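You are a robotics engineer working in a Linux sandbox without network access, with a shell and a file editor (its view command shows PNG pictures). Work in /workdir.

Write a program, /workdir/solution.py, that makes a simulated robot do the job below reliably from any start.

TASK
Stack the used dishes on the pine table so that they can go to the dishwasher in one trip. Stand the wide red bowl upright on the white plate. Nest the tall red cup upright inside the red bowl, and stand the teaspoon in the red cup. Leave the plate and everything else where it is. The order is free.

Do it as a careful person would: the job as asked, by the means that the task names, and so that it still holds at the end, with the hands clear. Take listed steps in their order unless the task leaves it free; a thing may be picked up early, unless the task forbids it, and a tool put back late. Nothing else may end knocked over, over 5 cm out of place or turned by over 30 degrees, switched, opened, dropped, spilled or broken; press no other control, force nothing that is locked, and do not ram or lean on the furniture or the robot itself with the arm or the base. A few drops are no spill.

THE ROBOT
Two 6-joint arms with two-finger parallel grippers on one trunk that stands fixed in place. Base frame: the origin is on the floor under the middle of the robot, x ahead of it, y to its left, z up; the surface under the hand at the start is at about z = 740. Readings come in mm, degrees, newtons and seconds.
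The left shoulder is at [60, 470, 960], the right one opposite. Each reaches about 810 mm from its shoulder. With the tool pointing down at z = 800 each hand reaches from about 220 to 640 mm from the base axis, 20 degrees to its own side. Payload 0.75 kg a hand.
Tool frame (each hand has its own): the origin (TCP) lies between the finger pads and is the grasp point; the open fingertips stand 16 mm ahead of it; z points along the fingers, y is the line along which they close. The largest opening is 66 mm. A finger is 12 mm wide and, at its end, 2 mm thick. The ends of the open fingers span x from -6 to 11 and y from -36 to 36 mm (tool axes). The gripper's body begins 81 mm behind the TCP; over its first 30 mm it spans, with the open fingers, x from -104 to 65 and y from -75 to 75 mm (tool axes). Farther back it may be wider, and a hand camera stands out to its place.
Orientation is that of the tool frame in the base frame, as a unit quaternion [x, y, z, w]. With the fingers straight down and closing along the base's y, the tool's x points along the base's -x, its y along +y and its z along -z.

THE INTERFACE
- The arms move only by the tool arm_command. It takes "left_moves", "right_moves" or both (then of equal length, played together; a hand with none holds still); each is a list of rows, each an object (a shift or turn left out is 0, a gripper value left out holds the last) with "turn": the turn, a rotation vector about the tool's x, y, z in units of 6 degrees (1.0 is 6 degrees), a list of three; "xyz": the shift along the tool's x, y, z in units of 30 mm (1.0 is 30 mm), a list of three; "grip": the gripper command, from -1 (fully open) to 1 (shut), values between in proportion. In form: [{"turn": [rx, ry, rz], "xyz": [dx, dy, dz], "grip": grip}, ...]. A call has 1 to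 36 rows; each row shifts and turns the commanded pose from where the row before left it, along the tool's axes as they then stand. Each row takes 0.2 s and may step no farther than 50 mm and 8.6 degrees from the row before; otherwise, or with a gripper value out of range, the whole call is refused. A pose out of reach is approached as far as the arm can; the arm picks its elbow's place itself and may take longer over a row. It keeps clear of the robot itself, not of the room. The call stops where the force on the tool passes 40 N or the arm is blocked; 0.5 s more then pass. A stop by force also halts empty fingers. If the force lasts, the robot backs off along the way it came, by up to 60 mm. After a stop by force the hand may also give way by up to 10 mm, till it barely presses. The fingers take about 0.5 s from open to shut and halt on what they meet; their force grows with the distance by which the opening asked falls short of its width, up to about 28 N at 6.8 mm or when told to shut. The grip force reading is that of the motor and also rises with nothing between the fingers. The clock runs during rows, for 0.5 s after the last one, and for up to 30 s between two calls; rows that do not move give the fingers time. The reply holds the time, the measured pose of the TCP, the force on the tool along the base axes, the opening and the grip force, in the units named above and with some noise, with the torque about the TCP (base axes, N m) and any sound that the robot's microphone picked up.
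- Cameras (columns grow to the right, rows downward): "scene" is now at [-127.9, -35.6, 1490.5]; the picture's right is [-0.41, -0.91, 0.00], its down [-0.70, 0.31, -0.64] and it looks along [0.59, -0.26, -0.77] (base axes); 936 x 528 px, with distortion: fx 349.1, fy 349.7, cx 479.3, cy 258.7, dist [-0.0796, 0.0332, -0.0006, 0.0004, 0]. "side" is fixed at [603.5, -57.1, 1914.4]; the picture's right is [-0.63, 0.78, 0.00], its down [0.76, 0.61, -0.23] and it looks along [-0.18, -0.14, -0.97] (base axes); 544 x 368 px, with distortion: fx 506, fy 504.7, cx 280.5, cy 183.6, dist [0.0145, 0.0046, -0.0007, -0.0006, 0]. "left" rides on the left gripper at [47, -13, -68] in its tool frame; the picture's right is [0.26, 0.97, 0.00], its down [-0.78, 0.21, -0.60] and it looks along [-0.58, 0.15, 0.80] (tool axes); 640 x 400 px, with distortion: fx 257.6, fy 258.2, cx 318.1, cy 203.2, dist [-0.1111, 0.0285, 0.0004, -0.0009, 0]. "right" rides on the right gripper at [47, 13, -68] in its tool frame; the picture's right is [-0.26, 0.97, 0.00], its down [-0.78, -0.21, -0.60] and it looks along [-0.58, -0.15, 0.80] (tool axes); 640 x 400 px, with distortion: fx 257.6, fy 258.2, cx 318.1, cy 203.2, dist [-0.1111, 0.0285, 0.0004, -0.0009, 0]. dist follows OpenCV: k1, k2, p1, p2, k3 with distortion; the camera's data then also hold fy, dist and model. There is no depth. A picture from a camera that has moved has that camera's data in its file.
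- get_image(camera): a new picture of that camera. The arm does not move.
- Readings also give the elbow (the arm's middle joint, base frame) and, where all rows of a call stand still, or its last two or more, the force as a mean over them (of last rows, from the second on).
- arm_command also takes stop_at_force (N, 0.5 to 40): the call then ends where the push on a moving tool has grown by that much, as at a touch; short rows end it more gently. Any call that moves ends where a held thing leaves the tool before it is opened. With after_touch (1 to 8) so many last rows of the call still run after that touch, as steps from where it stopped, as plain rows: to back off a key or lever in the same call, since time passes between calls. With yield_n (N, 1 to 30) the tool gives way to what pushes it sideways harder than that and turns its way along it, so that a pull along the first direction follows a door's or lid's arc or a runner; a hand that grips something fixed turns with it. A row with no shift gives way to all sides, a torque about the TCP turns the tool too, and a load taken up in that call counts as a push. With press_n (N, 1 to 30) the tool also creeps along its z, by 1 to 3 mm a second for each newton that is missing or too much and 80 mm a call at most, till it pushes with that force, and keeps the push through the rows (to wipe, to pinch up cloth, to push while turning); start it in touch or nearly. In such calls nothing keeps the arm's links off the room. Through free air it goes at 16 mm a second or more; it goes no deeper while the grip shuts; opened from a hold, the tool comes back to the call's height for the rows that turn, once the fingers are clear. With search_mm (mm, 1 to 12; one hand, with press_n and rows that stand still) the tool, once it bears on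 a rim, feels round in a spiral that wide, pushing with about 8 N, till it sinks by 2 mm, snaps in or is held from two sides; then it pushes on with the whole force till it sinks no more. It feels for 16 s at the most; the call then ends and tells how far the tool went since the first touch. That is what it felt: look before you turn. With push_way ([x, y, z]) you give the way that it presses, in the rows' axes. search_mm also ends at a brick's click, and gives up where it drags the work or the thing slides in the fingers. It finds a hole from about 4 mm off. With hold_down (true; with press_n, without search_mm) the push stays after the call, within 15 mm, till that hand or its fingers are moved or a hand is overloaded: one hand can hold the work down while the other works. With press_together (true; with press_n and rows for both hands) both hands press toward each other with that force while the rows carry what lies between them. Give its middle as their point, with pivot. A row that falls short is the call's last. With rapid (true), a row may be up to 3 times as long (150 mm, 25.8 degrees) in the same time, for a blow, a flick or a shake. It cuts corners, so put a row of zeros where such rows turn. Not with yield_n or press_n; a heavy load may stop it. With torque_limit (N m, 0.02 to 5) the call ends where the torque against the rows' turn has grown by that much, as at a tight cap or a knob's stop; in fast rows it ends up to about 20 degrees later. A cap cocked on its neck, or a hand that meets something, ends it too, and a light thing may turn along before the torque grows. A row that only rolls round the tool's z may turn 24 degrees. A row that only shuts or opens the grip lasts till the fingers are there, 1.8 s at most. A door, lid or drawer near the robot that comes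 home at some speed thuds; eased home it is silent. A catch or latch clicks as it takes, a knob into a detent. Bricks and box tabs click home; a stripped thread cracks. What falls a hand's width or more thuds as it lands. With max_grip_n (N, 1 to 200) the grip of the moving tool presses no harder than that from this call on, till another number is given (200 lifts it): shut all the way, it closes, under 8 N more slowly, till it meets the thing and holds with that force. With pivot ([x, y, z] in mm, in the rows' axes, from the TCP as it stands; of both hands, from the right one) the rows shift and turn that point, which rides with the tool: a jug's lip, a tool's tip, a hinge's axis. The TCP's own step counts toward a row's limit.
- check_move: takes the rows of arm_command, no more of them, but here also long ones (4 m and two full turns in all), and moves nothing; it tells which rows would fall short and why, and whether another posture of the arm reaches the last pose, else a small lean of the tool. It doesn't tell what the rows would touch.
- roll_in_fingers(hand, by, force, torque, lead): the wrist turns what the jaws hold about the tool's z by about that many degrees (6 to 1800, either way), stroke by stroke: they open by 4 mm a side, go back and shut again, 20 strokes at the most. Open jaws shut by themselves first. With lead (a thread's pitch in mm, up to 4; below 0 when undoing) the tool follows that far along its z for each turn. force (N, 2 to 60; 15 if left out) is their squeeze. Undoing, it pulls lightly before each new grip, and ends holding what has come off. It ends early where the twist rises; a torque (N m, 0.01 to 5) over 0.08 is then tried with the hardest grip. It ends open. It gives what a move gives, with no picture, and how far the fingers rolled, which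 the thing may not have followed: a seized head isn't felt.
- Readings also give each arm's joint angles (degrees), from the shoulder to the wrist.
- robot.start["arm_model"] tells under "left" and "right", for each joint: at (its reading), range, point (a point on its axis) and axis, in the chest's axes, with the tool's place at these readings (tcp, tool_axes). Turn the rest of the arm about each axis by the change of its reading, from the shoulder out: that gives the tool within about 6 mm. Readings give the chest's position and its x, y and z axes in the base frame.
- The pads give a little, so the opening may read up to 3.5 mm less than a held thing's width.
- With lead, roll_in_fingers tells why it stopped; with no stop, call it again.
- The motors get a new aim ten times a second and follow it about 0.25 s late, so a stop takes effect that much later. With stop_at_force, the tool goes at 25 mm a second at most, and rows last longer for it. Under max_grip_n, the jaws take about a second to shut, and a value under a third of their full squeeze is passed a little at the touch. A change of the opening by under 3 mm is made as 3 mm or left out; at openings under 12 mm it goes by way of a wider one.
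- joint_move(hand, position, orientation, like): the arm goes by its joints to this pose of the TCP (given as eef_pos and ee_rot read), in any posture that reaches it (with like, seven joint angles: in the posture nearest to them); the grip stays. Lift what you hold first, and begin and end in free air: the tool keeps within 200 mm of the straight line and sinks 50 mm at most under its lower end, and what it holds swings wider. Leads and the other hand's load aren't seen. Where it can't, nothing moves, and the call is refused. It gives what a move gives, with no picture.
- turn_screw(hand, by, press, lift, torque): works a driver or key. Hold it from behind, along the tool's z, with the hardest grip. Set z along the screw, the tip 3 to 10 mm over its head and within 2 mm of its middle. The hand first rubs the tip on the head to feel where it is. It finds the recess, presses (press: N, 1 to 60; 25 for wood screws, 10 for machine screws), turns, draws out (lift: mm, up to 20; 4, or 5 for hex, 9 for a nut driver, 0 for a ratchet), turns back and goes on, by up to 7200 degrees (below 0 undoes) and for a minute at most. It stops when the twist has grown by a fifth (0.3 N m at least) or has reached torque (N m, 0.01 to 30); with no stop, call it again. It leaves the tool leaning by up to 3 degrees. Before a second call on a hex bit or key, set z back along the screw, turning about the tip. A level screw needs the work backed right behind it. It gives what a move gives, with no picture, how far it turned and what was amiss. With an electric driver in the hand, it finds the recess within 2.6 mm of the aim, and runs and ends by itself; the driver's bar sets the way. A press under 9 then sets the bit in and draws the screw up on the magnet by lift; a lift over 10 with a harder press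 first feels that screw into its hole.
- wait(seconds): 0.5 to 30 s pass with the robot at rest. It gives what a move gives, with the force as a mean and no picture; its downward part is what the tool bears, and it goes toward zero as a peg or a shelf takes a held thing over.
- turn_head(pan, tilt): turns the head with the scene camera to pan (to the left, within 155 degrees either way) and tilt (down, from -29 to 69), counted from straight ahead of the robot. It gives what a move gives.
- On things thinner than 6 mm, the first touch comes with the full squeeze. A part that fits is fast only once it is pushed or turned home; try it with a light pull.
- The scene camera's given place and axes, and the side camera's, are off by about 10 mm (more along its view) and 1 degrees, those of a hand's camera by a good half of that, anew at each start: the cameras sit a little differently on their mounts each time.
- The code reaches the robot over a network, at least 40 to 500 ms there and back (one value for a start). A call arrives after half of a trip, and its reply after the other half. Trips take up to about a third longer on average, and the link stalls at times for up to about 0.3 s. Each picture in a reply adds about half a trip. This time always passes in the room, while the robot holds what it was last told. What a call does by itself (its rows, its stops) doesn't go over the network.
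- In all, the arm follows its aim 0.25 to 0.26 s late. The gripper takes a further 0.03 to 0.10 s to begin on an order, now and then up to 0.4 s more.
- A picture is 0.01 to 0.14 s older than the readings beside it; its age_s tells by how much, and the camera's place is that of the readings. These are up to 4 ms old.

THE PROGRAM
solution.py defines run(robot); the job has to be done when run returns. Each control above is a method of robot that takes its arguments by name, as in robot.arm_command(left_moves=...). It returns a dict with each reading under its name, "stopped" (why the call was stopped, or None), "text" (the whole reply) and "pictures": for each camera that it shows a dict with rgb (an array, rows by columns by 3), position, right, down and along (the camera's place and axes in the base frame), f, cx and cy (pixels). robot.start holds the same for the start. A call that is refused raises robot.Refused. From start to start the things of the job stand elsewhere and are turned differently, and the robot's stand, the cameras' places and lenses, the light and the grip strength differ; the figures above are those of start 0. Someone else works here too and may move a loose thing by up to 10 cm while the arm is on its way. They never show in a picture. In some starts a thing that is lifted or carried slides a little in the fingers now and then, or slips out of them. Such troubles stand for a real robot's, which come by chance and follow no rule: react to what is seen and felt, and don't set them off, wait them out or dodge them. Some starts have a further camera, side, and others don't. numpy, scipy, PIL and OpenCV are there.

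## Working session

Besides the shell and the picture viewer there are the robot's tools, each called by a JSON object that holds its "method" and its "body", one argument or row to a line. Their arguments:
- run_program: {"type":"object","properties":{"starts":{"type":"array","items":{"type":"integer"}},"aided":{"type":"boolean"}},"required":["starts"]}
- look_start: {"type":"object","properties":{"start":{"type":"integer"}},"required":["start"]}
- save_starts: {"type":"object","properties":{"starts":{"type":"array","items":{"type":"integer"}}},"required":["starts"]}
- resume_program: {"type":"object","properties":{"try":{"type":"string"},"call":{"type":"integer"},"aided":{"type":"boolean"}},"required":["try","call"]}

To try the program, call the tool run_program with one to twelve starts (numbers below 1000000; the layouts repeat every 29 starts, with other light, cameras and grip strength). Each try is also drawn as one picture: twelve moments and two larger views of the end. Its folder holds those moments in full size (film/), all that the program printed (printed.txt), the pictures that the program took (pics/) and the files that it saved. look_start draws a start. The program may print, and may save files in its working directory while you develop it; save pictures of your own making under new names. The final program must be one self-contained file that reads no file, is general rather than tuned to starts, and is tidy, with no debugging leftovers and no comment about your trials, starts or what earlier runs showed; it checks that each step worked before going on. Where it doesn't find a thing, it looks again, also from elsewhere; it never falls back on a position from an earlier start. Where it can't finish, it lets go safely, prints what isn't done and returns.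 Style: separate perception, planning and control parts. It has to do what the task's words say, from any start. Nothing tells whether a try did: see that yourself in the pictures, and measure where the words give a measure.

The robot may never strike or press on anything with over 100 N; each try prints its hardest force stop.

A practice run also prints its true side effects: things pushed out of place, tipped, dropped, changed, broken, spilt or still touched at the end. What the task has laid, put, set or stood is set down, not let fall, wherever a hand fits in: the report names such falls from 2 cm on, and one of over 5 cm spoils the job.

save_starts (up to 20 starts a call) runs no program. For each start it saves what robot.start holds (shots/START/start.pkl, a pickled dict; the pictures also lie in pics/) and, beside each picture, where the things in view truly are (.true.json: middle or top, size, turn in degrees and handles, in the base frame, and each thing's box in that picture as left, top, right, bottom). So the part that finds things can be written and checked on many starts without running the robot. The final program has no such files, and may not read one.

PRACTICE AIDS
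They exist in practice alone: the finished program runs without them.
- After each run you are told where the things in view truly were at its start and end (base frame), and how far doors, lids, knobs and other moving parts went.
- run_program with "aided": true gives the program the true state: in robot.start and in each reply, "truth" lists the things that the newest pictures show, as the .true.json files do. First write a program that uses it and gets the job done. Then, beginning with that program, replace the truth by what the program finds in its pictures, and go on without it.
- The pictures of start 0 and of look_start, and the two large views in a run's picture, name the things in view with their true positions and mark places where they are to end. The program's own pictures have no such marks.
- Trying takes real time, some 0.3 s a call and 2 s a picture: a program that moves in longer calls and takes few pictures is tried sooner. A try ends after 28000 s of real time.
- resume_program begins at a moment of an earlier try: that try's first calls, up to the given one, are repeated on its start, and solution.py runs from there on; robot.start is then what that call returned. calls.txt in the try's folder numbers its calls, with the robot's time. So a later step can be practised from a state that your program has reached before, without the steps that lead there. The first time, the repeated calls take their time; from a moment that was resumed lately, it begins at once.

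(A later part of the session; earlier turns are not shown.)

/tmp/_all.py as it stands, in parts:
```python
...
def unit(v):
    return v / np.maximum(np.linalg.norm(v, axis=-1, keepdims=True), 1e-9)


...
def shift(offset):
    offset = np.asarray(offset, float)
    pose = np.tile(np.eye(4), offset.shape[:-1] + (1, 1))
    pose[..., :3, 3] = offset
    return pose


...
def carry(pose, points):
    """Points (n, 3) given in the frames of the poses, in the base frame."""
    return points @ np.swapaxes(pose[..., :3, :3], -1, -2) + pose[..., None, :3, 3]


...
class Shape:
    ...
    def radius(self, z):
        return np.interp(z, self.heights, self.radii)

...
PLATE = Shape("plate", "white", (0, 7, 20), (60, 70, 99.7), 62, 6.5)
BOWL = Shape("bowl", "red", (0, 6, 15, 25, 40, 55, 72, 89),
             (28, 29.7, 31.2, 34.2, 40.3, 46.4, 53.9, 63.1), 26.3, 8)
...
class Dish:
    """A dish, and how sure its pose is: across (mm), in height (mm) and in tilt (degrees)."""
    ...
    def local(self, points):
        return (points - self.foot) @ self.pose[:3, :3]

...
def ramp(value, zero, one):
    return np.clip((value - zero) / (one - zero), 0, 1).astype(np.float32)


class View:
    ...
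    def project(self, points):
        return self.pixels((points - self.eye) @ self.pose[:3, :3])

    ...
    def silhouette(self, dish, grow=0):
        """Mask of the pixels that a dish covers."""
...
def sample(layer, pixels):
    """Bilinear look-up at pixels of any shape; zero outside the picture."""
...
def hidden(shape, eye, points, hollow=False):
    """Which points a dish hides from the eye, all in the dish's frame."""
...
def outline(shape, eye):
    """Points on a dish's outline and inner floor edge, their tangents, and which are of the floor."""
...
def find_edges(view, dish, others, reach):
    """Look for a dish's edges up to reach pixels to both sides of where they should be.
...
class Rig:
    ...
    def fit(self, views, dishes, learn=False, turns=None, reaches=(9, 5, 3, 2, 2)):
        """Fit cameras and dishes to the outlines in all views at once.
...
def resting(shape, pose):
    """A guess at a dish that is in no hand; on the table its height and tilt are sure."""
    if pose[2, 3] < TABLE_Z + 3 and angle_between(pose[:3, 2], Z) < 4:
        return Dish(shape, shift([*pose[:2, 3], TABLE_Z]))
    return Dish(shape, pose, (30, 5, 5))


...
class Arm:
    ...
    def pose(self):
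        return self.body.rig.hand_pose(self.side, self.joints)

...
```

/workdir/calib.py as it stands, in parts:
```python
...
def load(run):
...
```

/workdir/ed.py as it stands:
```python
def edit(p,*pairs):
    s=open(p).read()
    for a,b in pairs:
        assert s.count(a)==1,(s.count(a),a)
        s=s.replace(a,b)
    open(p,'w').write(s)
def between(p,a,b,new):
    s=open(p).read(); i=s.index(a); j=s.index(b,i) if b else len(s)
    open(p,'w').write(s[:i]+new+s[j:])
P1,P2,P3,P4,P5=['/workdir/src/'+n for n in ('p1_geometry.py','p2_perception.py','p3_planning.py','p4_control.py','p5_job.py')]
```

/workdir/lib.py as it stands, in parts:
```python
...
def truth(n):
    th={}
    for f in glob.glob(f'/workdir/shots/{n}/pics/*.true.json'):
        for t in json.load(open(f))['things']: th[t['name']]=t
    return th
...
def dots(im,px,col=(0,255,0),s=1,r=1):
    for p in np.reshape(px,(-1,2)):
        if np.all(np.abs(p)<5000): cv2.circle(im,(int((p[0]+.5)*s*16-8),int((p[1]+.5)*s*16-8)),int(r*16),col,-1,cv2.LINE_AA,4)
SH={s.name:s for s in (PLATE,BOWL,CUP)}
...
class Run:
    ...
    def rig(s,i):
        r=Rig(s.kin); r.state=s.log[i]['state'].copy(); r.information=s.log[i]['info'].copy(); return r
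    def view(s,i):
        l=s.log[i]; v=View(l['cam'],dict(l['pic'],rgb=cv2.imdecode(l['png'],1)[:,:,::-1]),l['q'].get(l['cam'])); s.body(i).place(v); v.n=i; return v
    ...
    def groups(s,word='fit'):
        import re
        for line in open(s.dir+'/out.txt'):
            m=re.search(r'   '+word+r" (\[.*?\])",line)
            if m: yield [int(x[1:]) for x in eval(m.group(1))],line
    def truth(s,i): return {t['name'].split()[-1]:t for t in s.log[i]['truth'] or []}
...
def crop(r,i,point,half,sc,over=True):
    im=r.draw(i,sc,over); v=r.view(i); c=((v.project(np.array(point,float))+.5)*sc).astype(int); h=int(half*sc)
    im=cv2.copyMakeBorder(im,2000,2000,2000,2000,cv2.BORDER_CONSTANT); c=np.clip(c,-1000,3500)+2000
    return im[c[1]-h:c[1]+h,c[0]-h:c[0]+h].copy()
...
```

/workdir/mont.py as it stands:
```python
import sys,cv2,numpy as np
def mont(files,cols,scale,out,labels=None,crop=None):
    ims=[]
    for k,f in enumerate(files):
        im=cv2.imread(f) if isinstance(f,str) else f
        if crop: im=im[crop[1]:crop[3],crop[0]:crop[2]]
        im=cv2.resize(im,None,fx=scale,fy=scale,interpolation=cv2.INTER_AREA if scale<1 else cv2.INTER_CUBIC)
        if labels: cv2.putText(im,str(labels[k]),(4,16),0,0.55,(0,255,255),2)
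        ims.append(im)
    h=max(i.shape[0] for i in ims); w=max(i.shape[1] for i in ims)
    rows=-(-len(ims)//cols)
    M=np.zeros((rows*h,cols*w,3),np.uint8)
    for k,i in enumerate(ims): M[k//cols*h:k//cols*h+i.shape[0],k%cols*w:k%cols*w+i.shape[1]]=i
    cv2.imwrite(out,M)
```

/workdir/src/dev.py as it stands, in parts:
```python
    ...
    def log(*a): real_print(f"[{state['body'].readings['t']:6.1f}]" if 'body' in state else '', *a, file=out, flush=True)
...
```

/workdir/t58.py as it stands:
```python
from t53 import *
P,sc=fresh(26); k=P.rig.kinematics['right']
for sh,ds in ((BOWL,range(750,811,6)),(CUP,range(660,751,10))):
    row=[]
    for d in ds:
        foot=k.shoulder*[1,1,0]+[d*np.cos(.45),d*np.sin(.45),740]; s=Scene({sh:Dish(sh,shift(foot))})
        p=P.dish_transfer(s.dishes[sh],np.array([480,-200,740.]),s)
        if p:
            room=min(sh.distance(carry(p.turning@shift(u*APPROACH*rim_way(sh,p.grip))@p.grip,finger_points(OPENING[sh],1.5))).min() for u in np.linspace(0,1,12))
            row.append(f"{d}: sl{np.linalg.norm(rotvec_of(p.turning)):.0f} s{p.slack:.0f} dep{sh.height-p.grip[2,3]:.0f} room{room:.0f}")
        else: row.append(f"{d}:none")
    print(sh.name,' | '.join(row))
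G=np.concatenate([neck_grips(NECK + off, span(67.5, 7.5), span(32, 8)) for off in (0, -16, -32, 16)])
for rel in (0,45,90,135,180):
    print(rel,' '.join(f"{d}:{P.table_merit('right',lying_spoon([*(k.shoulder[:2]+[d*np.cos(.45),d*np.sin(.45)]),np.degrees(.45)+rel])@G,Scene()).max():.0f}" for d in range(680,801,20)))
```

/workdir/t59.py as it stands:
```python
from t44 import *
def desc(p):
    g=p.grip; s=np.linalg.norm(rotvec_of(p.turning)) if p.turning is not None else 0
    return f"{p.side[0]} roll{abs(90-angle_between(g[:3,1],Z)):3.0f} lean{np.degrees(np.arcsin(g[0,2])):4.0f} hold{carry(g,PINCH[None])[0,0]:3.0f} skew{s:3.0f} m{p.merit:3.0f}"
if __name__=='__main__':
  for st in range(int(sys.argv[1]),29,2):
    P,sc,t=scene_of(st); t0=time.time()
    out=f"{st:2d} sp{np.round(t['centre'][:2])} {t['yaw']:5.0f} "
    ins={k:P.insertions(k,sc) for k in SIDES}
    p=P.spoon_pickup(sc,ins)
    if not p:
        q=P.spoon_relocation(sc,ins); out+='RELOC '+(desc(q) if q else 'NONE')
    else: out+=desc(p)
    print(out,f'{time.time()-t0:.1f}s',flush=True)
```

```bash
cd /workdir && sed -n 1,432p src/p2_perception.py
```

```text
# ======================================================================================
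# Perception
# ======================================================================================

def ramp(value, zero, one):
    return np.clip((value - zero) / (one - zero), 0, 1).astype(np.float32)


class View:
    """A picture, its camera, and for each pixel how much it looks like each material."""

    def __init__(self, camera, picture, joints=None):
        self.camera, self.joints = camera, joints
        self.image = np.asarray(picture["rgb"], np.float32)
        self.size = np.array(self.image.shape[1::-1])
        axes = np.array([picture["right"], picture["down"], picture["along"]]).T
        self.given = shift(picture["position"]) @ spin(Rotation.from_matrix(axes).as_rotvec(degrees=True))
        self.pose = self.given
        self.focus = np.array([picture["f"], picture.get("fy", picture["f"])], float)
        self.centre = np.array([picture["cx"], picture["cy"]], float)
        self.lens = np.array(picture.get("dist", np.zeros(5)), float)
        self.maps = self._materials()
        self.maps["robot"] = self.maps["dark"]

    def _materials(self):
        r, g, b = cv2.GaussianBlur(self.image, (0, 0), 0.7).transpose(2, 0, 1)
        pine = (r > 50) & (g > 0.5 * r) & (g < 0.78 * r) & (b < 0.5 * r)
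        level = 110.0
        if pine.sum() > 2000:  # the table top sets the white balance and the exposure
            g = g * 0.65 / np.median(g[pine] / r[pine])
            b = b * 0.34 / np.median(b[pine] / r[pine])
            level = np.median(r[pine])
        green, blue, light = (g + 3) / (r + 4), b / (r + 4), r / level
        pink = ramp((g - b) / np.maximum(r - b, 1), 0.22, 0.1) * ramp(green, 0.75, 0.6) * ramp(light, 0.7, 1)
        red = np.maximum(ramp(green, 0.56, 0.36), pink) * ramp(r - g, 6, 14)
        steel = np.maximum(ramp(blue, 0.4, 0.7), ramp(light, 0.35, 0.15)) * (1 - red)
        grey = ramp(green, 0.5, 0.6) * ramp(blue, 0.45, 0.6) * ramp(g - np.maximum(r, b), 16, 8)
        return {
            "red": red,
            "tone": np.dstack([np.log(light + 0.1), 2.5 * np.minimum(blue, 1), steel, red]).astype(np.float32),
            "white": ramp(b / level, 0.55, 0.95) * ramp(blue, 0.55, 0.68) * (1 - red),
            "dark": ramp(light, 0.8, 0.6) * grey,
            "wood": ramp(green, 0.46, 0.54) * ramp(green, 0.9, 0.82) * ramp(blue, 0.7, 0.55) * (1 - red),
        }

    @property
    def eye(self):
        return self.pose[:3, 3]

    def project(self, points):
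        return self.pixels((points - self.eye) @ self.pose[:3, :3])

    def pixels(self, points):
        """Pixels of points in the camera's frame; what lies behind it lands far outside."""
        depth = np.maximum(points[..., 2], 1e-3)
        x, y = np.clip(points[..., 0] / depth, -3, 3), np.clip(points[..., 1] / depth, -3, 3)
        k1, k2, p1, p2, k3 = self.lens
        r2 = np.minimum(x * x + y * y, 4)
        gain = 1 + r2 * (k1 + r2 * (k2 + r2 * k3))
        bent = np.stack([x * gain + 2 * p1 * x * y + p2 * (r2 + 2 * x * x),
                         y * gain + p1 * (r2 + 2 * y * y) + 2 * p2 * x * y], -1)
        return bent * self.focus + self.centre

    def shows(self, pixels, border=3):
        return ((pixels > border) & (pixels < self.size - 1 - border)).all(-1)

    def mark_robot(self, balls, solids=()):
        """Note which pixels the robot may cover, given as balls and as the corners of convex solids."""
        mask = np.zeros(self.image.shape[:2], np.uint8)
        depths = (balls[:, :3] - self.eye) @ self.pose[:3, 2]
        for pixel, depth, radius in zip(self.project(balls[:, :3]), depths, balls[:, 3]):
            if depth > 1.5 * radius:
                cv2.circle(mask, tuple(pixel.astype(int)), int(self.focus[0] * radius / depth), 1, -1)
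        for corners in solids:
            cv2.fillConvexPoly(mask, cv2.convexHull(self.project(corners).astype(np.int32)), 1)
        self.maps["robot"] = np.maximum(self.maps["dark"], cv2.dilate(mask, np.ones((5, 5))))

    def silhouette(self, dish, grow=0):
        """Mask of the pixels that a dish covers."""
        mask = np.zeros(self.image.shape[:2], np.uint8)
        rings = [self.project(carry(dish.pose, circle(r + grow, z, 32)))
                 for z, r in zip(dish.shape.heights, dish.shape.radii)]
        for pair in zip(rings, rings[1:]):
            cv2.fillConvexPoly(mask, cv2.convexHull(np.round(np.concatenate(pair)).astype(np.int32)), 1)
        return mask


def sample(layer, pixels):
    """Bilinear look-up at pixels of any shape; zero outside the picture."""
    flat = pixels.reshape(-1, 2).astype(np.float32)
    padded = np.zeros((-(-max(len(flat), 1) // 1024) * 1024, 2), np.float32)
    padded[:len(flat)] = flat
    values = cv2.remap(layer, padded.reshape(-1, 1024, 2), None, cv2.INTER_LINEAR)
    return values.reshape((len(padded),) + layer.shape[2:])[:len(flat)].reshape(pixels.shape[:-1] + layer.shape[2:])


def climb(score, start, steps, rounds=3):
    """Maximise score(rows of parameters) on ever finer grids round the start."""
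    best, steps = np.array(start, float), np.array(steps, float)
    offsets = grid(*[span(2, 1)] * len(best))
    offsets = offsets[np.argsort(np.abs(offsets).sum(1), kind="stable")]
    for _ in range(rounds):
        trials = best + offsets * steps
        scores = score(trials)
        best, steps = trials[np.argmax(scores)], steps / 2
    return best, scores.max()


def find_mount(view, tool, opening):
    """How far a hand camera sits from its given place, in its own axes, judged by the fingertips."""
    parts = np.linspace(0.1, 0.9, 12)[:, None]
    points, tangents = [], []
    for sign, k in product((1, -1), (0, 1, 3)):
        a, b = (FINGER_OUTLINE[k:k + 2] + opening / 2 * Y) * [1, sign, 1]
        points.append(a + parts * (b - a))
        tangents.append(0 * parts + 0.1 * sign * unit(b - a))
    points, tangents = np.concatenate(points), np.concatenate(tangents)
    seen, ahead = (carry(inverse(view.given) @ tool, p) for p in (points, points + tangents))
    normals = unit(view.pixels(ahead) - view.pixels(seen))[:, ::-1] * [1, -1]

    def contrast(blur):
        shade = np.log(cv2.GaussianBlur(view.image[..., 0], (0, 0), blur) + 10)

        def score(shifts):
            pixels = view.pixels(seen - shifts[:, None])
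            outer, inner = (sample(shade, pixels + sign * 1.5 * blur * normals) for sign in (1, -1))
            return np.tanh((outer - inner) / 0.8).mean(-1)
        return score

    shifts = grid(span(14, 2), span(14, 2), span(22, 2))
    return climb(contrast(1.0), shifts[np.argmax(contrast(2.2)(shifts))], [1, 1, 1], 4)


# ---- Dishes: a coarse search by colour, then a fit of their outlines -----------------

def hidden(shape, eye, points, hollow=False):
    """Which points a dish hides from the eye, all in the dish's frame."""
    way = points[:, None] + unit(eye - points)[:, None] * (1.5 + 260 * np.linspace(0, 1, 40) ** 2)[:, None]
    level = (way[..., 2] > 0) & (way[..., 2] < shape.height)
    outside = np.hypot(way[..., 0], way[..., 1]) - shape.radius(way[..., 2])
    within = (level & (outside < -0.7)).any(1)
    return within & (level & (outside > -WALL)).any(1) if hollow else within


def outline(shape, eye):
    """Points on a dish's outline and inner floor edge, their tangents, and which are of the floor."""
    points = [circle(shape.rim, shape.height, 90)]
    if shape.colour == "white":
        return points[0], np.cross(Z, points[0]), np.zeros(90, bool)
    points.append(circle(shape.radii[0], 0, 44))
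    tangents = [np.cross(Z, ring) for ring in points]
    z = np.arange(2.0, shape.height - 1, 4)
    cosine = (shape.radius(z) + shape.slope(z) * (eye[2] - z)) / max(np.hypot(*eye[:2]), 1e-3)
    z, cosine = z[np.abs(cosine) < 0.97], cosine[np.abs(cosine) < 0.97]
    for sign in (-1, 1):
        a = np.arctan2(eye[1], eye[0]) + sign * np.arccos(cosine)
        points.append(np.c_[shape.radius(z) * np.cos(a), shape.radius(z) * np.sin(a), z])
        tangents.append(np.c_[shape.slope(z) * np.cos(a), shape.slope(z) * np.sin(a), np.ones(len(z))])
    points, tangents = np.concatenate(points), np.concatenate(tangents)
    keep = ~hidden(shape, eye, points)
    for behind in (8, 25, 90):  # an edge in front of the same dish has too little contrast
        keep &= ~hidden(shape, eye, points + behind * unit(points - eye))
    floor = circle(shape.floor_radius, shape.floor_height, 44)
    floor = floor[~hidden(shape, eye, floor, hollow=True)]
    return (np.r_[points[keep], floor], np.r_[tangents[keep], np.cross(Z, floor)],
            np.arange(keep.sum() + len(floor)) >= keep.sum())


@dataclass
class Edges:
    """Outline points of a dish, with the edge pixels and normals that were found for them."""

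    points: np.ndarray
    pixels: np.ndarray
    normals: np.ndarray
    expected: int  # how many outline points were in clear view


def find_edges(view, dish, others, reach):
    """Look for a dish's edges up to reach pixels to both sides of where they should be.

    Most are steps in colour. The floor's edge, and edges in front of a dish of the same colour,
    are only steps in brightness, and are looked for once the dish is nearly in place.
    """
    points, tangents, floor = outline(dish.shape, dish.local(view.eye))
    world = carry(dish.pose, points)
    twins = np.zeros(view.image.shape[:2], np.float32)
    keep = view.shows(view.project(world))
    for other in others:
        if other.shape is not PLATE:
            keep &= ~hidden(other.shape, other.local(view.eye), other.local(world), hollow=True)
        if other.shape.colour == dish.shape.colour:
            twins = np.maximum(twins, view.silhouette(other, 2))
    faint = floor | (sample(twins, view.project(world)) > 0.5)
    keep &= ~faint | (reach < 4)
    points, tangents, floor, faint = points[keep], tangents[keep], floor[keep], faint[keep]
    pixels = view.project(world[keep])
    along = unit(view.project(carry(dish.pose, points + 0.1 * unit(tangents))) - pixels)
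    normals = along[:, ::-1] * [1, -1]
    outward = view.project(carry(dish.pose, points * [1.01, 1.01, 1])) - pixels
    normals *= np.sign(np.sum(normals * outward, 1))[:, None]

    offsets = span(reach + 2.5, 0.5)
    line = pixels[:, None] + normals[:, None] * offsets[:, None]
    colours, member, dark = (sample(layer, line) for layer in
                             (view.image, view.maps[dish.shape.colour], view.maps["dark"]))
    shade = np.log(colours[..., 0] + 8)
    brighter = np.tanh((shade[:, 8:-2] - shade[:, 2:-8]) / 0.4)
    step = np.select([floor[:, None], faint[:, None]],
                     [brighter, np.abs(brighter) * member[:, 10:] * member[:, :-10]], member[:, :-10] - member[:, 10:])
    best = np.argmax(step - 0.2 * np.abs(offsets[5:-5]) / reach, 1)
    rows, window = np.arange(len(points))[:, None], best[:, None] + np.arange(11)
    near = colours[rows, window]
    profile = np.einsum("ijk,ik->ij", near, near[:, -2:].mean(1) - near[:, :2].mean(1))
    weights = np.maximum(np.diff(profile), 0) ** 2
    offset = offsets[best + 5] + weights @ span(2.25, 0.5) / (weights.sum(1) + 1e-9)
    found = pixels + normals * offset[:, None]
    good = (step[rows[:, 0], best] > 0.5) & view.shows(found)
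    good &= faint | (dark[rows, window].max(1) < 0.5) & (sample(twins, found) < 0.5)
    clear = ~faint & (sample(view.maps["robot"], line).max(1) < 0.5)
    if dish.shape is PLATE:  # its edge does not show against glare or a pale floor
        clear &= member[:, -1] < 0.3
    return Edges(points[good], found[good], normals[good], int(np.sum(good | clear)))


def evidence(view, shape, others, blur=0.0):
    """Per pixel: 1 where it has the dish's colour, 0 where something may hide it, else -1."""
    layer = 2 * view.maps[shape.colour] - 1
    layer = np.where(layer < 0, layer * (1 - view.maps["robot"]), layer)
    if shape is PLATE:
        layer *= 1 - view.maps["red"]
    for other in others:
        if other.shape.colour == shape.colour:
            layer *= 1 - view.silhouette(other, 2)
    return cv2.GaussianBlur(layer, (0, 0), blur) if blur else layer


def likeness(view, layer, shape, poses):
    """How well a dish in each of the poses agrees with the evidence; 1 is a full match."""
    def mean(values, points, judge=lambda v: v):
        seen = carry(inverse(view.pose) @ poses, points)
        return judge(sample(values, view.pixels(seen))).mean(-1)

    def strict(v):
        return np.where(v < 0, 2.5 * v, v)

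    if shape is not PLATE:
        return mean(layer, shape.skin(0.93), strict)
    face = np.r_[circle(0.93 * shape.rim, shape.height, 32), circle(0.6 * shape.rim, shape.floor_height, 12)]
    halo = circle(1.15 * shape.rim, shape.height, 32)
    return np.minimum(mean(layer, face, strict), 2 * mean(view.maps["wood"], halo)) \
        - 0.5 * mean(view.maps["white"], halo)


class Rig:
    """Estimates where the hands and the cameras truly are, from pictures of the dishes.

    The state holds the scene camera's twist, and for each arm its joint offsets, the shift
    of its base and the twist of its camera on the mount. It is refined with every good look.
    """

    ARM_SPREAD = [1, 0.8, 1, 2.5, 2.5, 4] + [4] * 3 + [0.6] * 3 + [7] * 3
    SPREAD = np.array([1.2] * 3 + [14] * 3 + ARM_SPREAD * 2)
    VIEW_SPREAD = {"scene": [0.05] * 3 + [0.7] * 3, "left": [0.3] * 3 + [1.5] * 3, "right": [0.3] * 3 + [1.5] * 3}

    def __init__(self, kinematics):
        self.kinematics = kinematics
        self.state = np.zeros(len(self.SPREAD))
        self.information = np.diag(1 / self.SPREAD**2)

    @staticmethod
    def _slots(side):
        first = 6 + 15 * SIDES.index(side)
        return slice(first, first + 6), slice(first + 6, first + 9), slice(first + 9, first + 15)

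    def hand_pose(self, side, joints):
        offsets, base, _ = self._slots(side)
        return shift(self.state[base]) @ self.kinematics[side].forward(joints + self.state[offsets])

    def joints_for(self, side, pose):
        offsets, base, _ = self._slots(side)
        return self.kinematics[side].solve(shift(-self.state[base]) @ pose) - self.state[offsets]

    def learn_mount(self, side, displacement):
        """Take in a direct measurement of a hand camera's shift, given in the camera's axes."""
        rows = np.zeros((3, len(self.state)))
        rows[:, self._slots(side)[2]] = np.c_[[[0, 1.6, 0], [-1.6, 0, 0], [0, 0, 0]], np.eye(3)]
        self.information = self.information + rows.T @ rows
        self.state = self.state + np.linalg.solve(self.information, rows.T @ (displacement - rows @ self.state))

    def place(self, view, state=None):
        """Set a view's camera pose. Returns how its twist depends on the state."""
        state = self.state if state is None else state
        pose, slopes, mount = view.given, np.zeros((6, len(state))), slice(0, 6)
        if view.camera in SIDES:
            arm = self.kinematics[view.camera]
            offsets, base, mount = self._slots(view.camera)
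            pose = shift(state[base]) @ arm.forward(view.joints + state[offsets]) \
                @ inverse(arm.forward(view.joints)) @ pose
            slopes[:, offsets] = arm.twists(view.joints + state[offsets], pose[:3, 3])
            slopes[3:, base] = np.eye(3)
        view.pose = pose @ shift(state[mount][3:]) @ spin(state[mount][:3])
        slopes[:, mount] = np.kron(np.eye(2), pose[:3, :3])
        return slopes

    def aim(self, view, dishes):
        """The turn of a not yet calibrated camera that brings the dishes onto their colours."""
        self.place(view)
        layers = [evidence(view, dish.shape, [], 2.0) for dish in dishes]

        def score(turns):
            back = shift(view.eye) @ spin(-turns) @ shift(-view.eye)
            return sum(likeness(view, layer, dish.shape, back @ dish.pose) for dish, layer in zip(dishes, layers))

        turns = grid(*[span(12, 2)] * 3)
        return climb(score, turns[np.argmax(score(turns) - 0.01 * np.linalg.norm(turns, axis=1))], [1] * 3, 2)[0]

    def fit(self, views, dishes, learn=False, turns=None, reaches=(9, 5, 3, 2, 2)):
        """Fit cameras and dishes to the outlines in all views at once.

        Returns the dishes and, for each, the count of outline points that match and the
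        count of those that should.
        """
        known = len(self.state)
        first_dish = known + 6 * len(views)
        spread = np.concatenate([self.VIEW_SPREAD[view.camera] for view in views]
                                + [np.array(dish.doubt)[[2, 2, 2, 0, 0, 1]] for dish in dishes])
        prior = np.diag(np.r_[np.zeros(known), 1 / spread**2])
        prior[:known, :known] = self.information
        mean = np.r_[self.state, np.zeros(len(spread))]
        guess = mean.copy()
        for i, view_turn in enumerate(turns or []):
            guess[known + 6 * i:known + 6 * i + 3] = view_turn

        def arrange():
            slopes = []
            for i, view in enumerate(views):
                own = slice(known + 6 * i, known + 6 * i + 6)
                slopes.append(np.zeros((6, len(guess))))
                slopes[i][:, :known], slopes[i][:, own] = self.place(view, guess[:known]), np.eye(6)
                view.pose = twist_about(view.eye, guess[own]) @ view.pose
            return slopes, [replace(dish, pose=twist_about(dish.foot, twist) @ dish.pose)
                            for dish, twist in zip(dishes, guess[first_dish:].reshape(-1, 6))]

        slopes, fitted = arrange()
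        for reach in reaches:
            matches = {(i, j): find_edges(view, dish, fitted[:j] + fitted[j + 1:], reach)
                       for (i, view), (j, dish) in product(enumerate(views), enumerate(fitted))}
            for _ in range(3):
                normal, pull = prior.copy(), prior @ (mean - guess)
                counts = np.zeros((len(dishes), 2))
                for (i, j), edges in matches.items():
                    world = carry(fitted[j].pose, edges.points)
                    pixels = views[i].project(world)
                    error = np.sum((pixels - edges.pixels) * edges.normals, 1)
                    gain = np.stack([np.sum((views[i].project(world + 0.1 * axis) - pixels) * edges.normals, 1)
                                     for axis in (X, Y, Z)], 1) / 0.1
                    rows = -np.c_[np.radians(np.cross(world - views[i].eye, gain)), gain] @ slopes[i]
                    rows[:, first_dish + 6 * j:first_dish + 6 * j + 6] = \
                        np.c_[np.radians(np.cross(world - fitted[j].foot, gain)), gain]
                    noise = np.hypot(0.15 * reach, 0.4 * np.linalg.norm(gain, axis=1))
                    weight = 0.25 / (noise**2 + error**2 / 4)
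                    normal += rows.T @ (rows * weight[:, None])
                    pull -= rows.T @ (error * weight)
                    counts[j] += np.sum(np.abs(error) < 3 * noise), edges.expected
                guess = guess + np.linalg.solve(normal, pull)
                slopes, fitted = arrange()

        surprise = (guess - mean) @ prior @ (guess - mean)
        if learn and counts[:, 0].sum() > 0.75 * counts[:, 1].sum() and surprise < 60:
            self.state = guess[:known]
            self.information = np.linalg.inv(np.linalg.inv(normal)[:known, :known])
        return fitted, counts


def resting(shape, pose):
    """A guess at a dish that is in no hand; on the table its height and tilt are sure."""
    if pose[2, 3] < TABLE_Z + 3 and angle_between(pose[:3, 2], Z) < 4:
        return Dish(shape, shift([*pose[:2, 3], TABLE_Z]))
    return Dish(shape, pose, (30, 5, 5))


def guess_dish(views, shape, found):
    """The likeliest place of an upright dish by its colour: on its support, or anywhere on the table."""
    poses = shift(grid(np.arange(200, 900, 10), span(650, 10), [TABLE_Z]))
    bonus = np.zeros(len(poses))
    support = found.get(SUPPORT.get(shape))
    if support is not None:
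        apart = np.linalg.norm(poses[:, :3, 3] - support.foot, axis=1) > support.shape.rim + shape.radii[0] - 10
        seats = shift(support.foot + grid(span(30, 6), span(30, 6), [SEAT[shape]]))
        poses, bonus = np.r_[poses[apart], seats], np.r_[bonus[apart], np.full(len(seats), 0.05)]
    scores = bonus + sum(likeness(view, evidence(view, shape, found.values()), shape, poses) for view in views)
    return resting(shape, poses[np.argmax(scores)]) if scores.max() > 0.3 else None


def tumbled_guesses(views, shape, others):
    """A few likely poses of a dish that may lean or lie in any way."""
    layers = [evidence(view, shape, others) for view in views]

    def poses(rows):
        """From the place of the middle and the turn about x and y."""
        return shift(rows[:, :3]) @ spin(np.c_[rows[:, 3:], 0 * rows[:, 0]]) @ shift(-shape.height / 2 * Z)

    def score(rows):
        trials = poses(rows)
        sunk = np.maximum(TABLE_Z - carry(trials, shape.skin())[..., 2].min(1), 0)
        return sum(likeness(view, layer, shape, trials) for view, layer in zip(views, layers)) - 0.02 * sunk

    middles = grid(np.arange(200, 900, 16), span(650, 16), TABLE_Z + np.arange(35, 260, 16))
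    red = sum(sample(evidence(view, shape, [], 2.0), view.project(middles)) for view in views)
    middles = middles[np.argsort(-red)[:min(np.sum(red > max(0.6 * red.max(), 0.5)), 700)]]
    if not len(middles):
        return []
    tilts = grid(span(110, 22), span(110, 22))
    trials = [np.c_[middles, np.tile(tilt, (len(middles), 1))] for tilt in tilts[np.linalg.norm(tilts, axis=1) < 115]]
    rows = np.array([rows[np.argmax(score(rows))] for rows in trials])
    guesses = []
    for row in rows[np.argsort(-score(rows))]:
        axis = poses(row[None])[0, :3, 2]
        if len(guesses) < 4 and all(angle_between(axis, guess.pose[:3, 2]) > 40 for guess in guesses):
            guesses.append(Dish(shape, poses(climb(score, row, [6, 6, 6, 7, 7], 2)[0][None])[0], (15, 15, 15)))
    return guesses


def confirmed(rig, views, guesses, learn=False):
    """The guessed dishes whose outlines fit, and by how many points the matches outweigh the misses."""
    fitted, counts = rig.fit(views, list(guesses), learn) if guesses else ([], [])
    good = [(dish, 3 * matched - expected) for dish, (matched, expected) in zip(fitted, counts)
            if matched > max(0.6 * expected, 15)]
    return {dish.shape: dish for dish, _ in good}, {dish.shape: weight for dish, weight in good}
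```

```bash
cd /workdir && python3 - <<'E'
from lib import *
r=Run('040_start55'); r2=Run('040_start31')
ims=[crop(r,i,[431,-20,790],h,s,False) for i,h,s in ((23,50,4),(24,100,2),(25,200,1))]+[crop(r2,i,[322,-118,790],h,s,False) for i,h,s in ((42,67,3),(43,100,2),(44,200,1))]
mont(ims,3,1,'/workdir/v/a.png',['23','24','25','42','43','44'])
E
```

```text
(no output)
```

View /workdir/v/a.png

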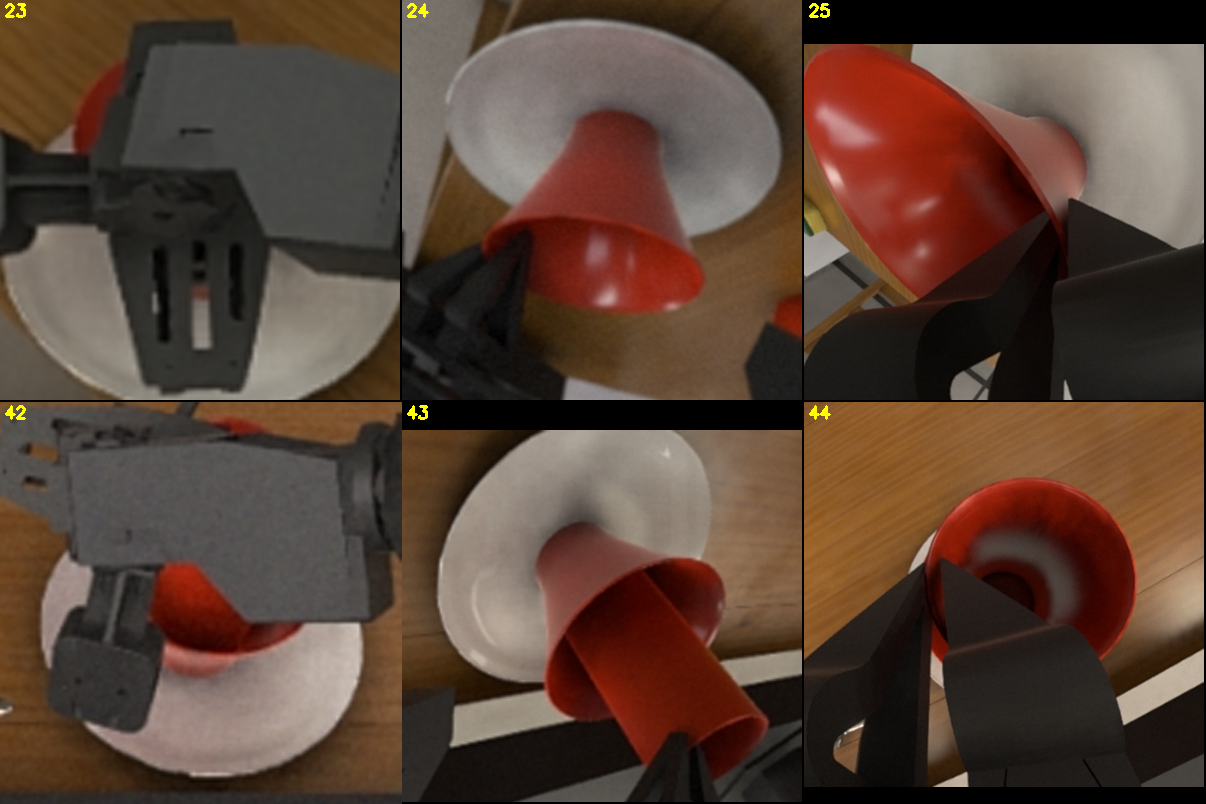

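```bash
cd /workdir && cat > t60.py <<'E'
from lib import *
def show(r,i,name,half,sc):
    v=r.view(i); l=r.log[i]; v.pose=l['pose']; D={n:Dish(SH[n],T) for n,T in l['dishes']}
    d=D[name]; e=find_edges(v,d,[x for n,x in D.items() if n!=name],2)
    im=cv2.resize((v.maps['red']*200).astype(np.uint8),None,fx=sc,fy=sc); im=cv2.cvtColor(im,cv2.COLOR_GRAY2BGR)
    dots(im,v.project(carry(d.pose,outline(d.shape,d.local(v.eye))[0])),(0,0,255),sc,1.2); dots(im,e.pixels,(0,255,0),sc,1.2)
    c=((v.project(d.foot+45*Z)+.5)*sc).astype(int); h=int(half*sc)
    im=cv2.copyMakeBorder(im,2000,2000,2000,2000,cv2.BORDER_CONSTANT); c=c+2000
    print(i,len(e.points),e.expected)
    pts=v.project(carry(d.pose,np.array([[*(unit(d.local(v.eye)[:2])*BOWL.radius(z)),z] for z in (10,25,40,60,80)])))
    print(sample(v.image,pts).round(), sample(v.maps['red'],pts).round(2), np.exp(sample(v.maps['tone'],pts)[:,0])-.1)
    return im[c[1]-h:c[1]+h,c[0]-h:c[0]+h].copy()
if __name__=='__main__':
    r=Run('040_start55'); r2=Run('040_start31')
    ims=[show(r,i,'bowl',h,s) for i,h,s in ((23,50,4),(24,100,2),(25,200,1))]+[show(r2,i,'bowl',h,s) for i,h,s in ((42,67,3),(43,100,2),(44,200,1))]
    mont(ims,3,1,'/workdir/v/a.png',['23','24','25','42','43','44'])
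E
python3 t60.py
```

```text
23 20 20
[[89. 54. 46.]
 [40. 33. 30.]
 [15. 14. 11.]
 [33. 32. 29.]
 [ 7.  6.  4.]] [0.5 0.  0.  0.  0. ] [0.9 0.4 0.2 0.3 0.1]
24 80 118
[[ 89.  33.  26.]
 [ 99.  41.  32.]
 [112.  43.  33.]
 [121.  45.  35.]
 [116.  43.  34.]] [1.  0.9 1.  1.  1. ] [0.9 1.  1.2 1.2 1.2]
25 40 82
[[105.  53.  43.]
 [131.  73.  63.]
 [139.  85.  73.]
 [142.  86.  75.]
 [135.  84.  73.]] [0.4 0.5 0.3 0.4 0.3] [0.9 1.2 1.2 1.3 1.2]
42 37 37
[[119.  63.  56.]
 [148.  84.  72.]
 [167. 103.  92.]
 [167. 101.  90.]
 [137.  70.  61.]] [0.9 0.7 0.6 0.8 0.9] [1.  1.2 1.4 1.3 1.1]
43 63 107
[[ 76.  34.  27.]
 [ 93.  47.  40.]
 [108.  57.  48.]
 [117.  62.  52.]
 [117.  66.  57.]] [0.6 0.3 0.3 0.3 0.1] [0.7 0.8 0.9 1.  1. ]
44 6 6
[[35. 27. 24.]
 [35. 27. 23.]
 [36. 29. 25.]
 [57. 42. 36.]
 [37. 28. 24.]] [0. 0. 0. 0. 0.] [0.3 0.2 0.3 0.4 0.3]
```

View /workdir/v/a.png

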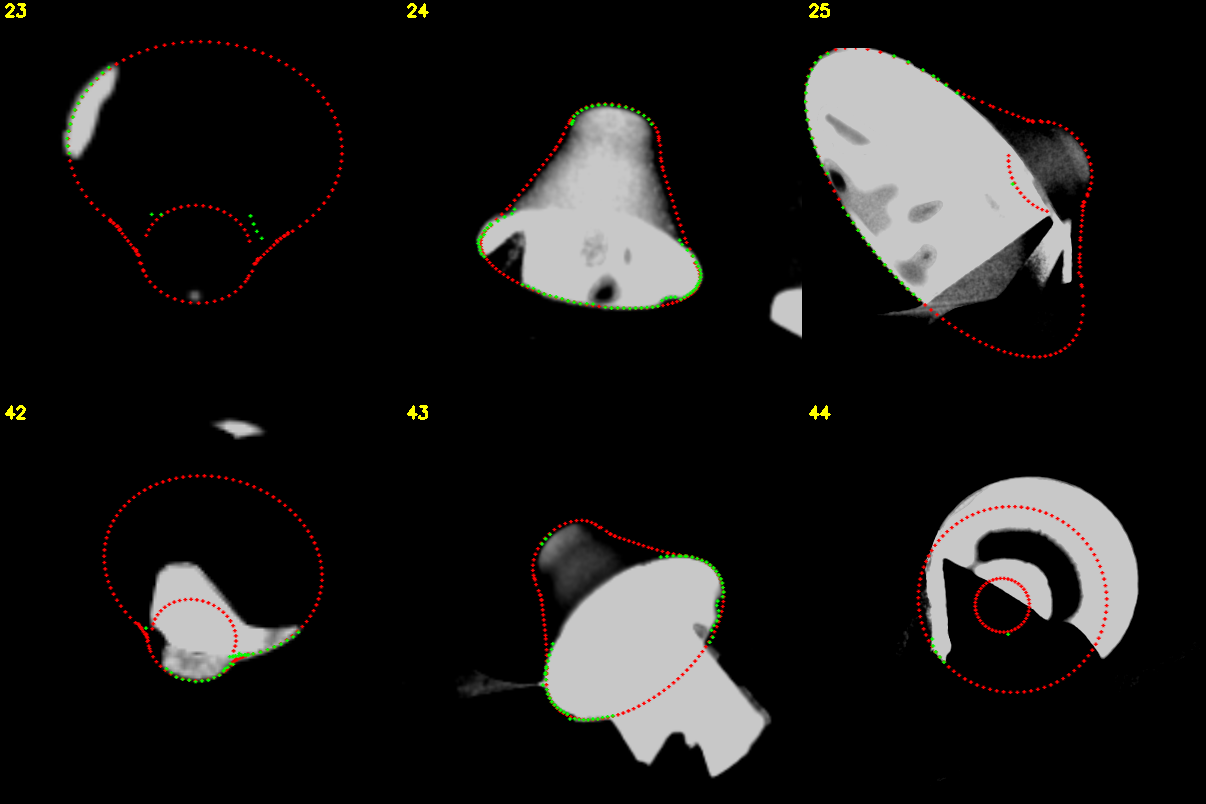

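```bash
cd /workdir && cat > t61.py <<'E'
from lib import *
import re
res=[]
runs=sorted(glob.glob('runs/03[589]_*')+glob.glob('runs/040_*'))[int(sys.argv[1])::2]
for d in runs:
    r=Run(d.split('/')[1]); seen=set(); n=0
    for idx,line in r.groups():
        if tuple(idx) in seen or len(idx)<2 or idx[0]<12: continue
        seen.add(tuple(idx))
        T=r.truth(idx[-1])
        if not all(k in T for k in ('bowl','plate','cup')): continue
        if np.hypot(*(np.array(T['bowl']['centre'])-T['plate']['centre'])[:2])>40: continue
        l=r.log[idx[-1]]
        if len(l.get('dishes',[]))<3 or sum(' '+str([x for x in re.findall(r"\[.*?\]",line)][1]) in ln for _,ln in r.groups())>1 and '040' not in d: continue
        n+=1
        if n%2 and '040' not in d: continue
        views=[r.view(i) for i in idx]; rig=r.rig(idx[0])
        rng=np.random.default_rng(idx[0])
        guesses=[resting(SH[k],Tm) if k=='plate' else Dish(SH[k],shift(rng.normal(0,1.5,3)*[1,1,Tm[2,3]>743])@Tm,(6,6,5) if Tm[2,3]>743 else (30,.3,.1)) for k,Tm in l['dishes']]
        f,c=rig.fit(views,guesses)
        e={x.shape.name:x.foot+x.pose[:3,2]*x.shape.height/2-T[x.shape.name]['centre'] for x in f}; k=[x.shape.name for x in f].index('bowl'); kc=[x.shape.name for x in f].index('cup')
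        res.append((d,idx[0],c[k][0]/c[k][1],*(e['bowl']-e['plate']),f[k].tilt-T['bowl']['tilt'],c[kc][0]/max(c[kc][1],1),*(e['cup']-e['bowl'])))
pickle.dump(res,open(f'/tmp/r61_{sys.argv[2]}_{sys.argv[1]}.pkl','wb'))
E
cat > t61s.py <<'E'
import pickle,sys,numpy as np
np.set_printoptions(suppress=True,precision=2,linewidth=200)
for tag in sys.argv[1:]:
    R=sum((pickle.load(open(f'/tmp/r61_{tag}_{k}.pkl','rb')) for k in (0,1)),[]); A=np.array([r[2:] for r in R])
    print(tag,len(A),'share',np.percentile(A[:,0],[0,1,5,25,50]),'cupshare',np.percentile(A[:,5],[0,1,5,50]))
    print('  median',np.median(A[:,[1,2,3,4,6,7,8]],0),'\n  p95',np.percentile(np.abs(A[:,[1,2,3,4,6,7,8]]),95,0),'\n  max',np.abs(A[:,[1,2,3,4,6,7,8]]).max(0))
E
time (python3 t61.py 0 old & python3 t61.py 1 old; wait); python3 t61s.py old
```

```text
old 273 share [0.56 0.62 0.72 0.81 0.88] cupshare [0.72 0.75 0.87 0.97]
  median [-0.06 -0.02  0.03  0.36 -0.15 -0.11 -0.1 ] 
  p95 [1.57 1.1  1.89 0.96 1.89 2.6  2.18] 
  max [3.33 1.48 4.49 2.28 5.3  3.65 4.37]
real	0m28.334s
user	0m51.960s
sys	0m0.898s
```

```bash
cd /workdir && python3 - <<'E'
from ed import *
edit(P2,('''            "red": red,
''','''            "red": red,
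            "warm": ramp(green, 0.88, 0.7),
'''),
('''    twins = np.zeros(view.image.shape[:2], np.float32)
''','''    twins, plate = np.zeros((2, *view.image.shape[:2]), np.float32)
'''),
('''        if other.shape is not PLATE:
            keep &= ~hidden(other.shape, other.local(view.eye), other.local(world), hollow=True)
''','''        if other.shape is PLATE:
            plate = view.silhouette(other, -5)
        else:
            keep &= ~hidden(other.shape, other.local(view.eye), other.local(world), hollow=True)
'''),
('''    colours, member, dark = (sample(layer, line) for layer in
                             (view.image, view.maps[dish.shape.colour], view.maps["dark"]))
''','''    member = np.maximum(view.maps[dish.shape.colour], plate * view.maps["warm"])  # glaze mirrors the plate, and pales
    colours, member, dark = (sample(layer, line) for layer in (view.image, member, view.maps["dark"]))
'''))
E
(python3 t61.py 0 new & python3 t61.py 1 new; wait); python3 t61s.py old new; python3 t60.py | grep -v "\["
```

```text
old 273 share [0.56 0.62 0.72 0.81 0.88] cupshare [0.72 0.75 0.87 0.97]
  median [-0.06 -0.02  0.03  0.36 -0.15 -0.11 -0.1 ] 
  p95 [1.57 1.1  1.89 0.96 1.89 2.6  2.18] 
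  max [3.33 1.48 4.49 2.28 5.3  3.65 4.37]
new 273 share [0.76 0.79 0.83 0.9  0.94] cupshare [0.72 0.76 0.87 0.97]
  median [-0.11 -0.05  0.    0.36 -0.04 -0.12 -0.07] 
  p95 [1.56 0.95 1.71 0.82 1.85 2.56 2.35] 
  max [3.2  1.54 4.42 1.71 5.45 3.69 4.37]
23 22 22
24 116 118
25 78 82
42 37 37
43 107 107
44 3 3
```

```bash
cd /workdir && cp src_bak_039/p3_planning.py src_bak_039/p5_job.py src/ && sed -i 's/p\.turning/p.tipping/g' t58.py t59.py && grep -h "grip 0 ->" runs/03[2-9]*/out.txt runs/040*/out.txt | awk '{for(i=1;i<=NF;i++) if($i=="->") print $(i+1)}' | sort -n | uniq -c | awk '{printf "%s:%s ",$2,$1}'; echo; sed -n '/^# ---- The spoon/,/^def find_spoon/p' src/p2_perception.py
```

```text
0.0:9 1.1:1 1.2:1 1.3:1 1.4:8 1.5:4 1.6:9 1.7:4 1.8:5 1.9:22 2.0:15 2.1:8 2.2:5 2.3:2 2.4:2 2.5:1 2.6:3 2.7:4 2.8:3 2.9:5 3.0:6 3.1:5 3.2:6 3.3:2 3.4:10 3.5:9 3.6:3 3.7:1 3.8:1 3.9:2 4.0:1 4.2:3 4.5:2 4.6:4 4.7:1 4.8:5 4.9:4 5.0:2 5.1:4 5.2:15 5.3:7 5.4:7 5.5:8 5.6:10 5.7:1 5.8:2 5.9:4 6.1:1 6.2:1 6.5:1 6.7:1 8.1:1 
# ---- The spoon: a thin steel thing that differs from the even ground on both sides ---

def spoon_likeness(view, poses, margin):
    """How well a spoon in each of the poses agrees with a view; margin (mm) is the slack allowed."""
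    x = np.r_[2:96:6, 100:139:4]
    half, z = resample(SPOON[:, 1:], SPOON[:, 0], x).T
    seen = inverse(view.pose) @ poses
    centres = carry(seen, np.c_[x, 0 * x, z])
    pixels = view.pixels(centres)
    along = unit(pixels[..., -1:, :] - pixels[..., :1, :])
    across = along[..., ::-1] * [1, -1]
    scale = view.focus[0] / np.maximum(centres[..., 2:], 1)
    width = np.abs(np.sum((view.pixels(carry(seen, np.c_[x, half, z])) - pixels) * across, -1, keepdims=True))
    width = np.maximum(width, 0.3 * half[:, None] * scale)

    def tone(at):
        return sample(view.maps["tone"], at)

    def gap(a, b):
        return np.tanh(np.hypot(a[..., 0] - b[..., 0], a[..., 1] - b[..., 1]))

    def ground(edge, outward, scale):
        """The tone just outside an edge, and how even the ground is there."""
        near, far = (tone(edge + outward * ((margin + 3 * k) * scale + 1.5 * (k + 1))) for k in (0, 1))
        return near, ramp(gap(near, far), 0.9, 0.25)

    left, left_even = ground(pixels - width * across, -across, scale)
    right, right_even = ground(pixels + width * across, across, scale)
    inner = [tone(pixels + sign * 0.6 * width * across) for sign in (-1, 1)]
    on_grey = left[..., 2] * right[..., 2]  # there it also counts where it mirrors a red dish
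    sides = sum((a[..., 2] + on_grey * a[..., 3]) * np.minimum(gap(a, left), gap(a, right)) for a in inner) / 2
    sides *= np.minimum(left_even, right_even)
    tips, tip_scale, outward = pixels[..., [0, -1], :], scale[..., [0, -1], :], along * [[-1], [1]]
    beyond, even = ground(tips + 2 * tip_scale * outward, outward, tip_scale)
    ends = tone(tips)[..., 2] * gap(tone(tips), beyond) * even
    weights = np.concatenate([view.shows(pixels, 6), 1.5 * view.shows(tips, 6)], -1)
    return np.sum(np.concatenate([sides, ends], -1) * weights, -1) / np.maximum(weights.sum(-1), 0.7 * len(x))


def lying_spoon(rows, plate=None):
    """Poses of a spoon at rest, from the place of its middle and its heading; it may lie on the plate."""
    rows = np.asarray(rows, float)
    pose = shift(rows * [1, 1, 0] + TABLE_Z * Z) @ turn(Z, rows[..., 2])
    if plate is not None:
        x, pitches = np.arange(0, SPOON_TIP[0] + 1, 5), span(16, 2)
        half, z = resample(SPOON[:, 1:], SPOON[:, 0], x).T
        along, underside = x - SPOON_MIDDLE[0], z - np.where(x > 100, 0.69 * half, 2)
        out = np.linalg.norm((carry(pose, along[:, None] * X) - plate.foot)[..., :2], axis=-1)
        ground = np.interp(out, [PLATE.floor_radius, PLATE.rim, PLATE.rim + 1], [PLATE.floor_height, PLATE.height, 0])
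        lifts = np.stack([(ground - underside + np.radians(pitch) * along).max(-1) for pitch in pitches], -1)
        lowest = np.argmin(lifts - np.radians(pitches) * (SPOON_BALANCE - SPOON_MIDDLE[0]), -1)
        pose = pose @ shift(np.take_along_axis(lifts, lowest[..., None], -1) * Z) @ turn(Y, pitches[lowest])
    return pose @ shift(-SPOON_MIDDLE)


def lying_likeness(view, poses, plate, margin):
    """The likeness of a spoon at rest; unlike the table's edge, it has wood or the plate on both sides.

    On the pale and even plate, steel stands out less, and less is needed.
    """
    flanks = np.array([carry(poses, SPOON * [1, sign, 0] + 12 * sign * Y) for sign in (-1, 1)])
    on_plate = np.linalg.norm((flanks - plate.foot)[..., :2], axis=-1) < PLATE.rim
    pixels = view.project(flanks)
    ground = np.where(on_plate, sample(view.maps["white"], pixels), sample(view.maps["wood"], pixels))
    weight = ramp(ground.mean(-1).min(0), 0.1, 0.35) * (1 + 0.8 * on_plate.all(0).mean(-1) ** 2)
    return weight * spoon_likeness(view, poses, margin)


def refine_spoon(views, pose, plate, reach):
    """The best pose of a spoon that lies within reach (mm, degrees) of the given one, and its likeness."""
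    def score(margin):
        def judge(rows):
            poses = lying_spoon(rows, plate)
            return sum(lying_likeness(view, poses, plate, margin) for view in views)
        return judge

    row = np.r_[carry(pose, SPOON_MIDDLE[None])[0, :2], np.degrees(np.arctan2(pose[1, 0], pose[0, 0]))]
    changes = grid(*[span(reach, 3)] * 3)
    row = row + changes[np.argmax(score(3.0)(row + changes) - 0.004 * np.linalg.norm(changes, axis=1))]
    for margin, step in ((2.0, 1.5), (0.7, 1.0)):
        row, value = climb(score(margin), row, [step] * 3, 2)
    return lying_spoon(row, plate), value


def turned_round(pose):
    return pose @ shift(2 * SPOON_MIDDLE) @ turn(Z, 180)


def odd_spots(view, table, plate):
    """Places that may be the spoon's bowl: grey spots on the table in reach, and dim ones on the plate."""
    cells = cv2.resize(FLOOR_PLAN, None, fx=2.5, fy=2.5) + 10 * Z
    in_reach = (cells[..., 0] > PLATFORM_FRONT) & (np.hypot(cells[..., 0], np.abs(cells[..., 1]) - 250) < 850)
    on_table = cv2.resize(cv2.dilate(table, np.ones((5, 5))), None, fx=2.5, fy=2.5) > 0
    on_plate = np.linalg.norm((cells - plate.foot)[..., :2], axis=-1) < PLATE.rim
    pixels = view.project(cells + 8 * Z * on_plate[..., None])
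    tone, wood, white = (sample(view.maps[name], pixels) for name in ("tone", "wood", "white"))
    spots = []
    for layer, ground, region, count in ((tone[..., 2], wood, on_table & in_reach, 15), (-white, white, on_plate, 5)):
        spot = cv2.GaussianBlur(layer, (0, 0), 2) - cv2.GaussianBlur(layer, (0, 0), 6)
        spot *= (spot == cv2.dilate(spot, np.ones((9, 9)))) & (cv2.blur(ground, (25, 25)) > 0.3) & region
        spots += list(cells.reshape(-1, 3)[np.argsort(-spot, axis=None)[:count]])
    return np.array(spots)


def find_spoon(views, table, plate, doubted=()):
```

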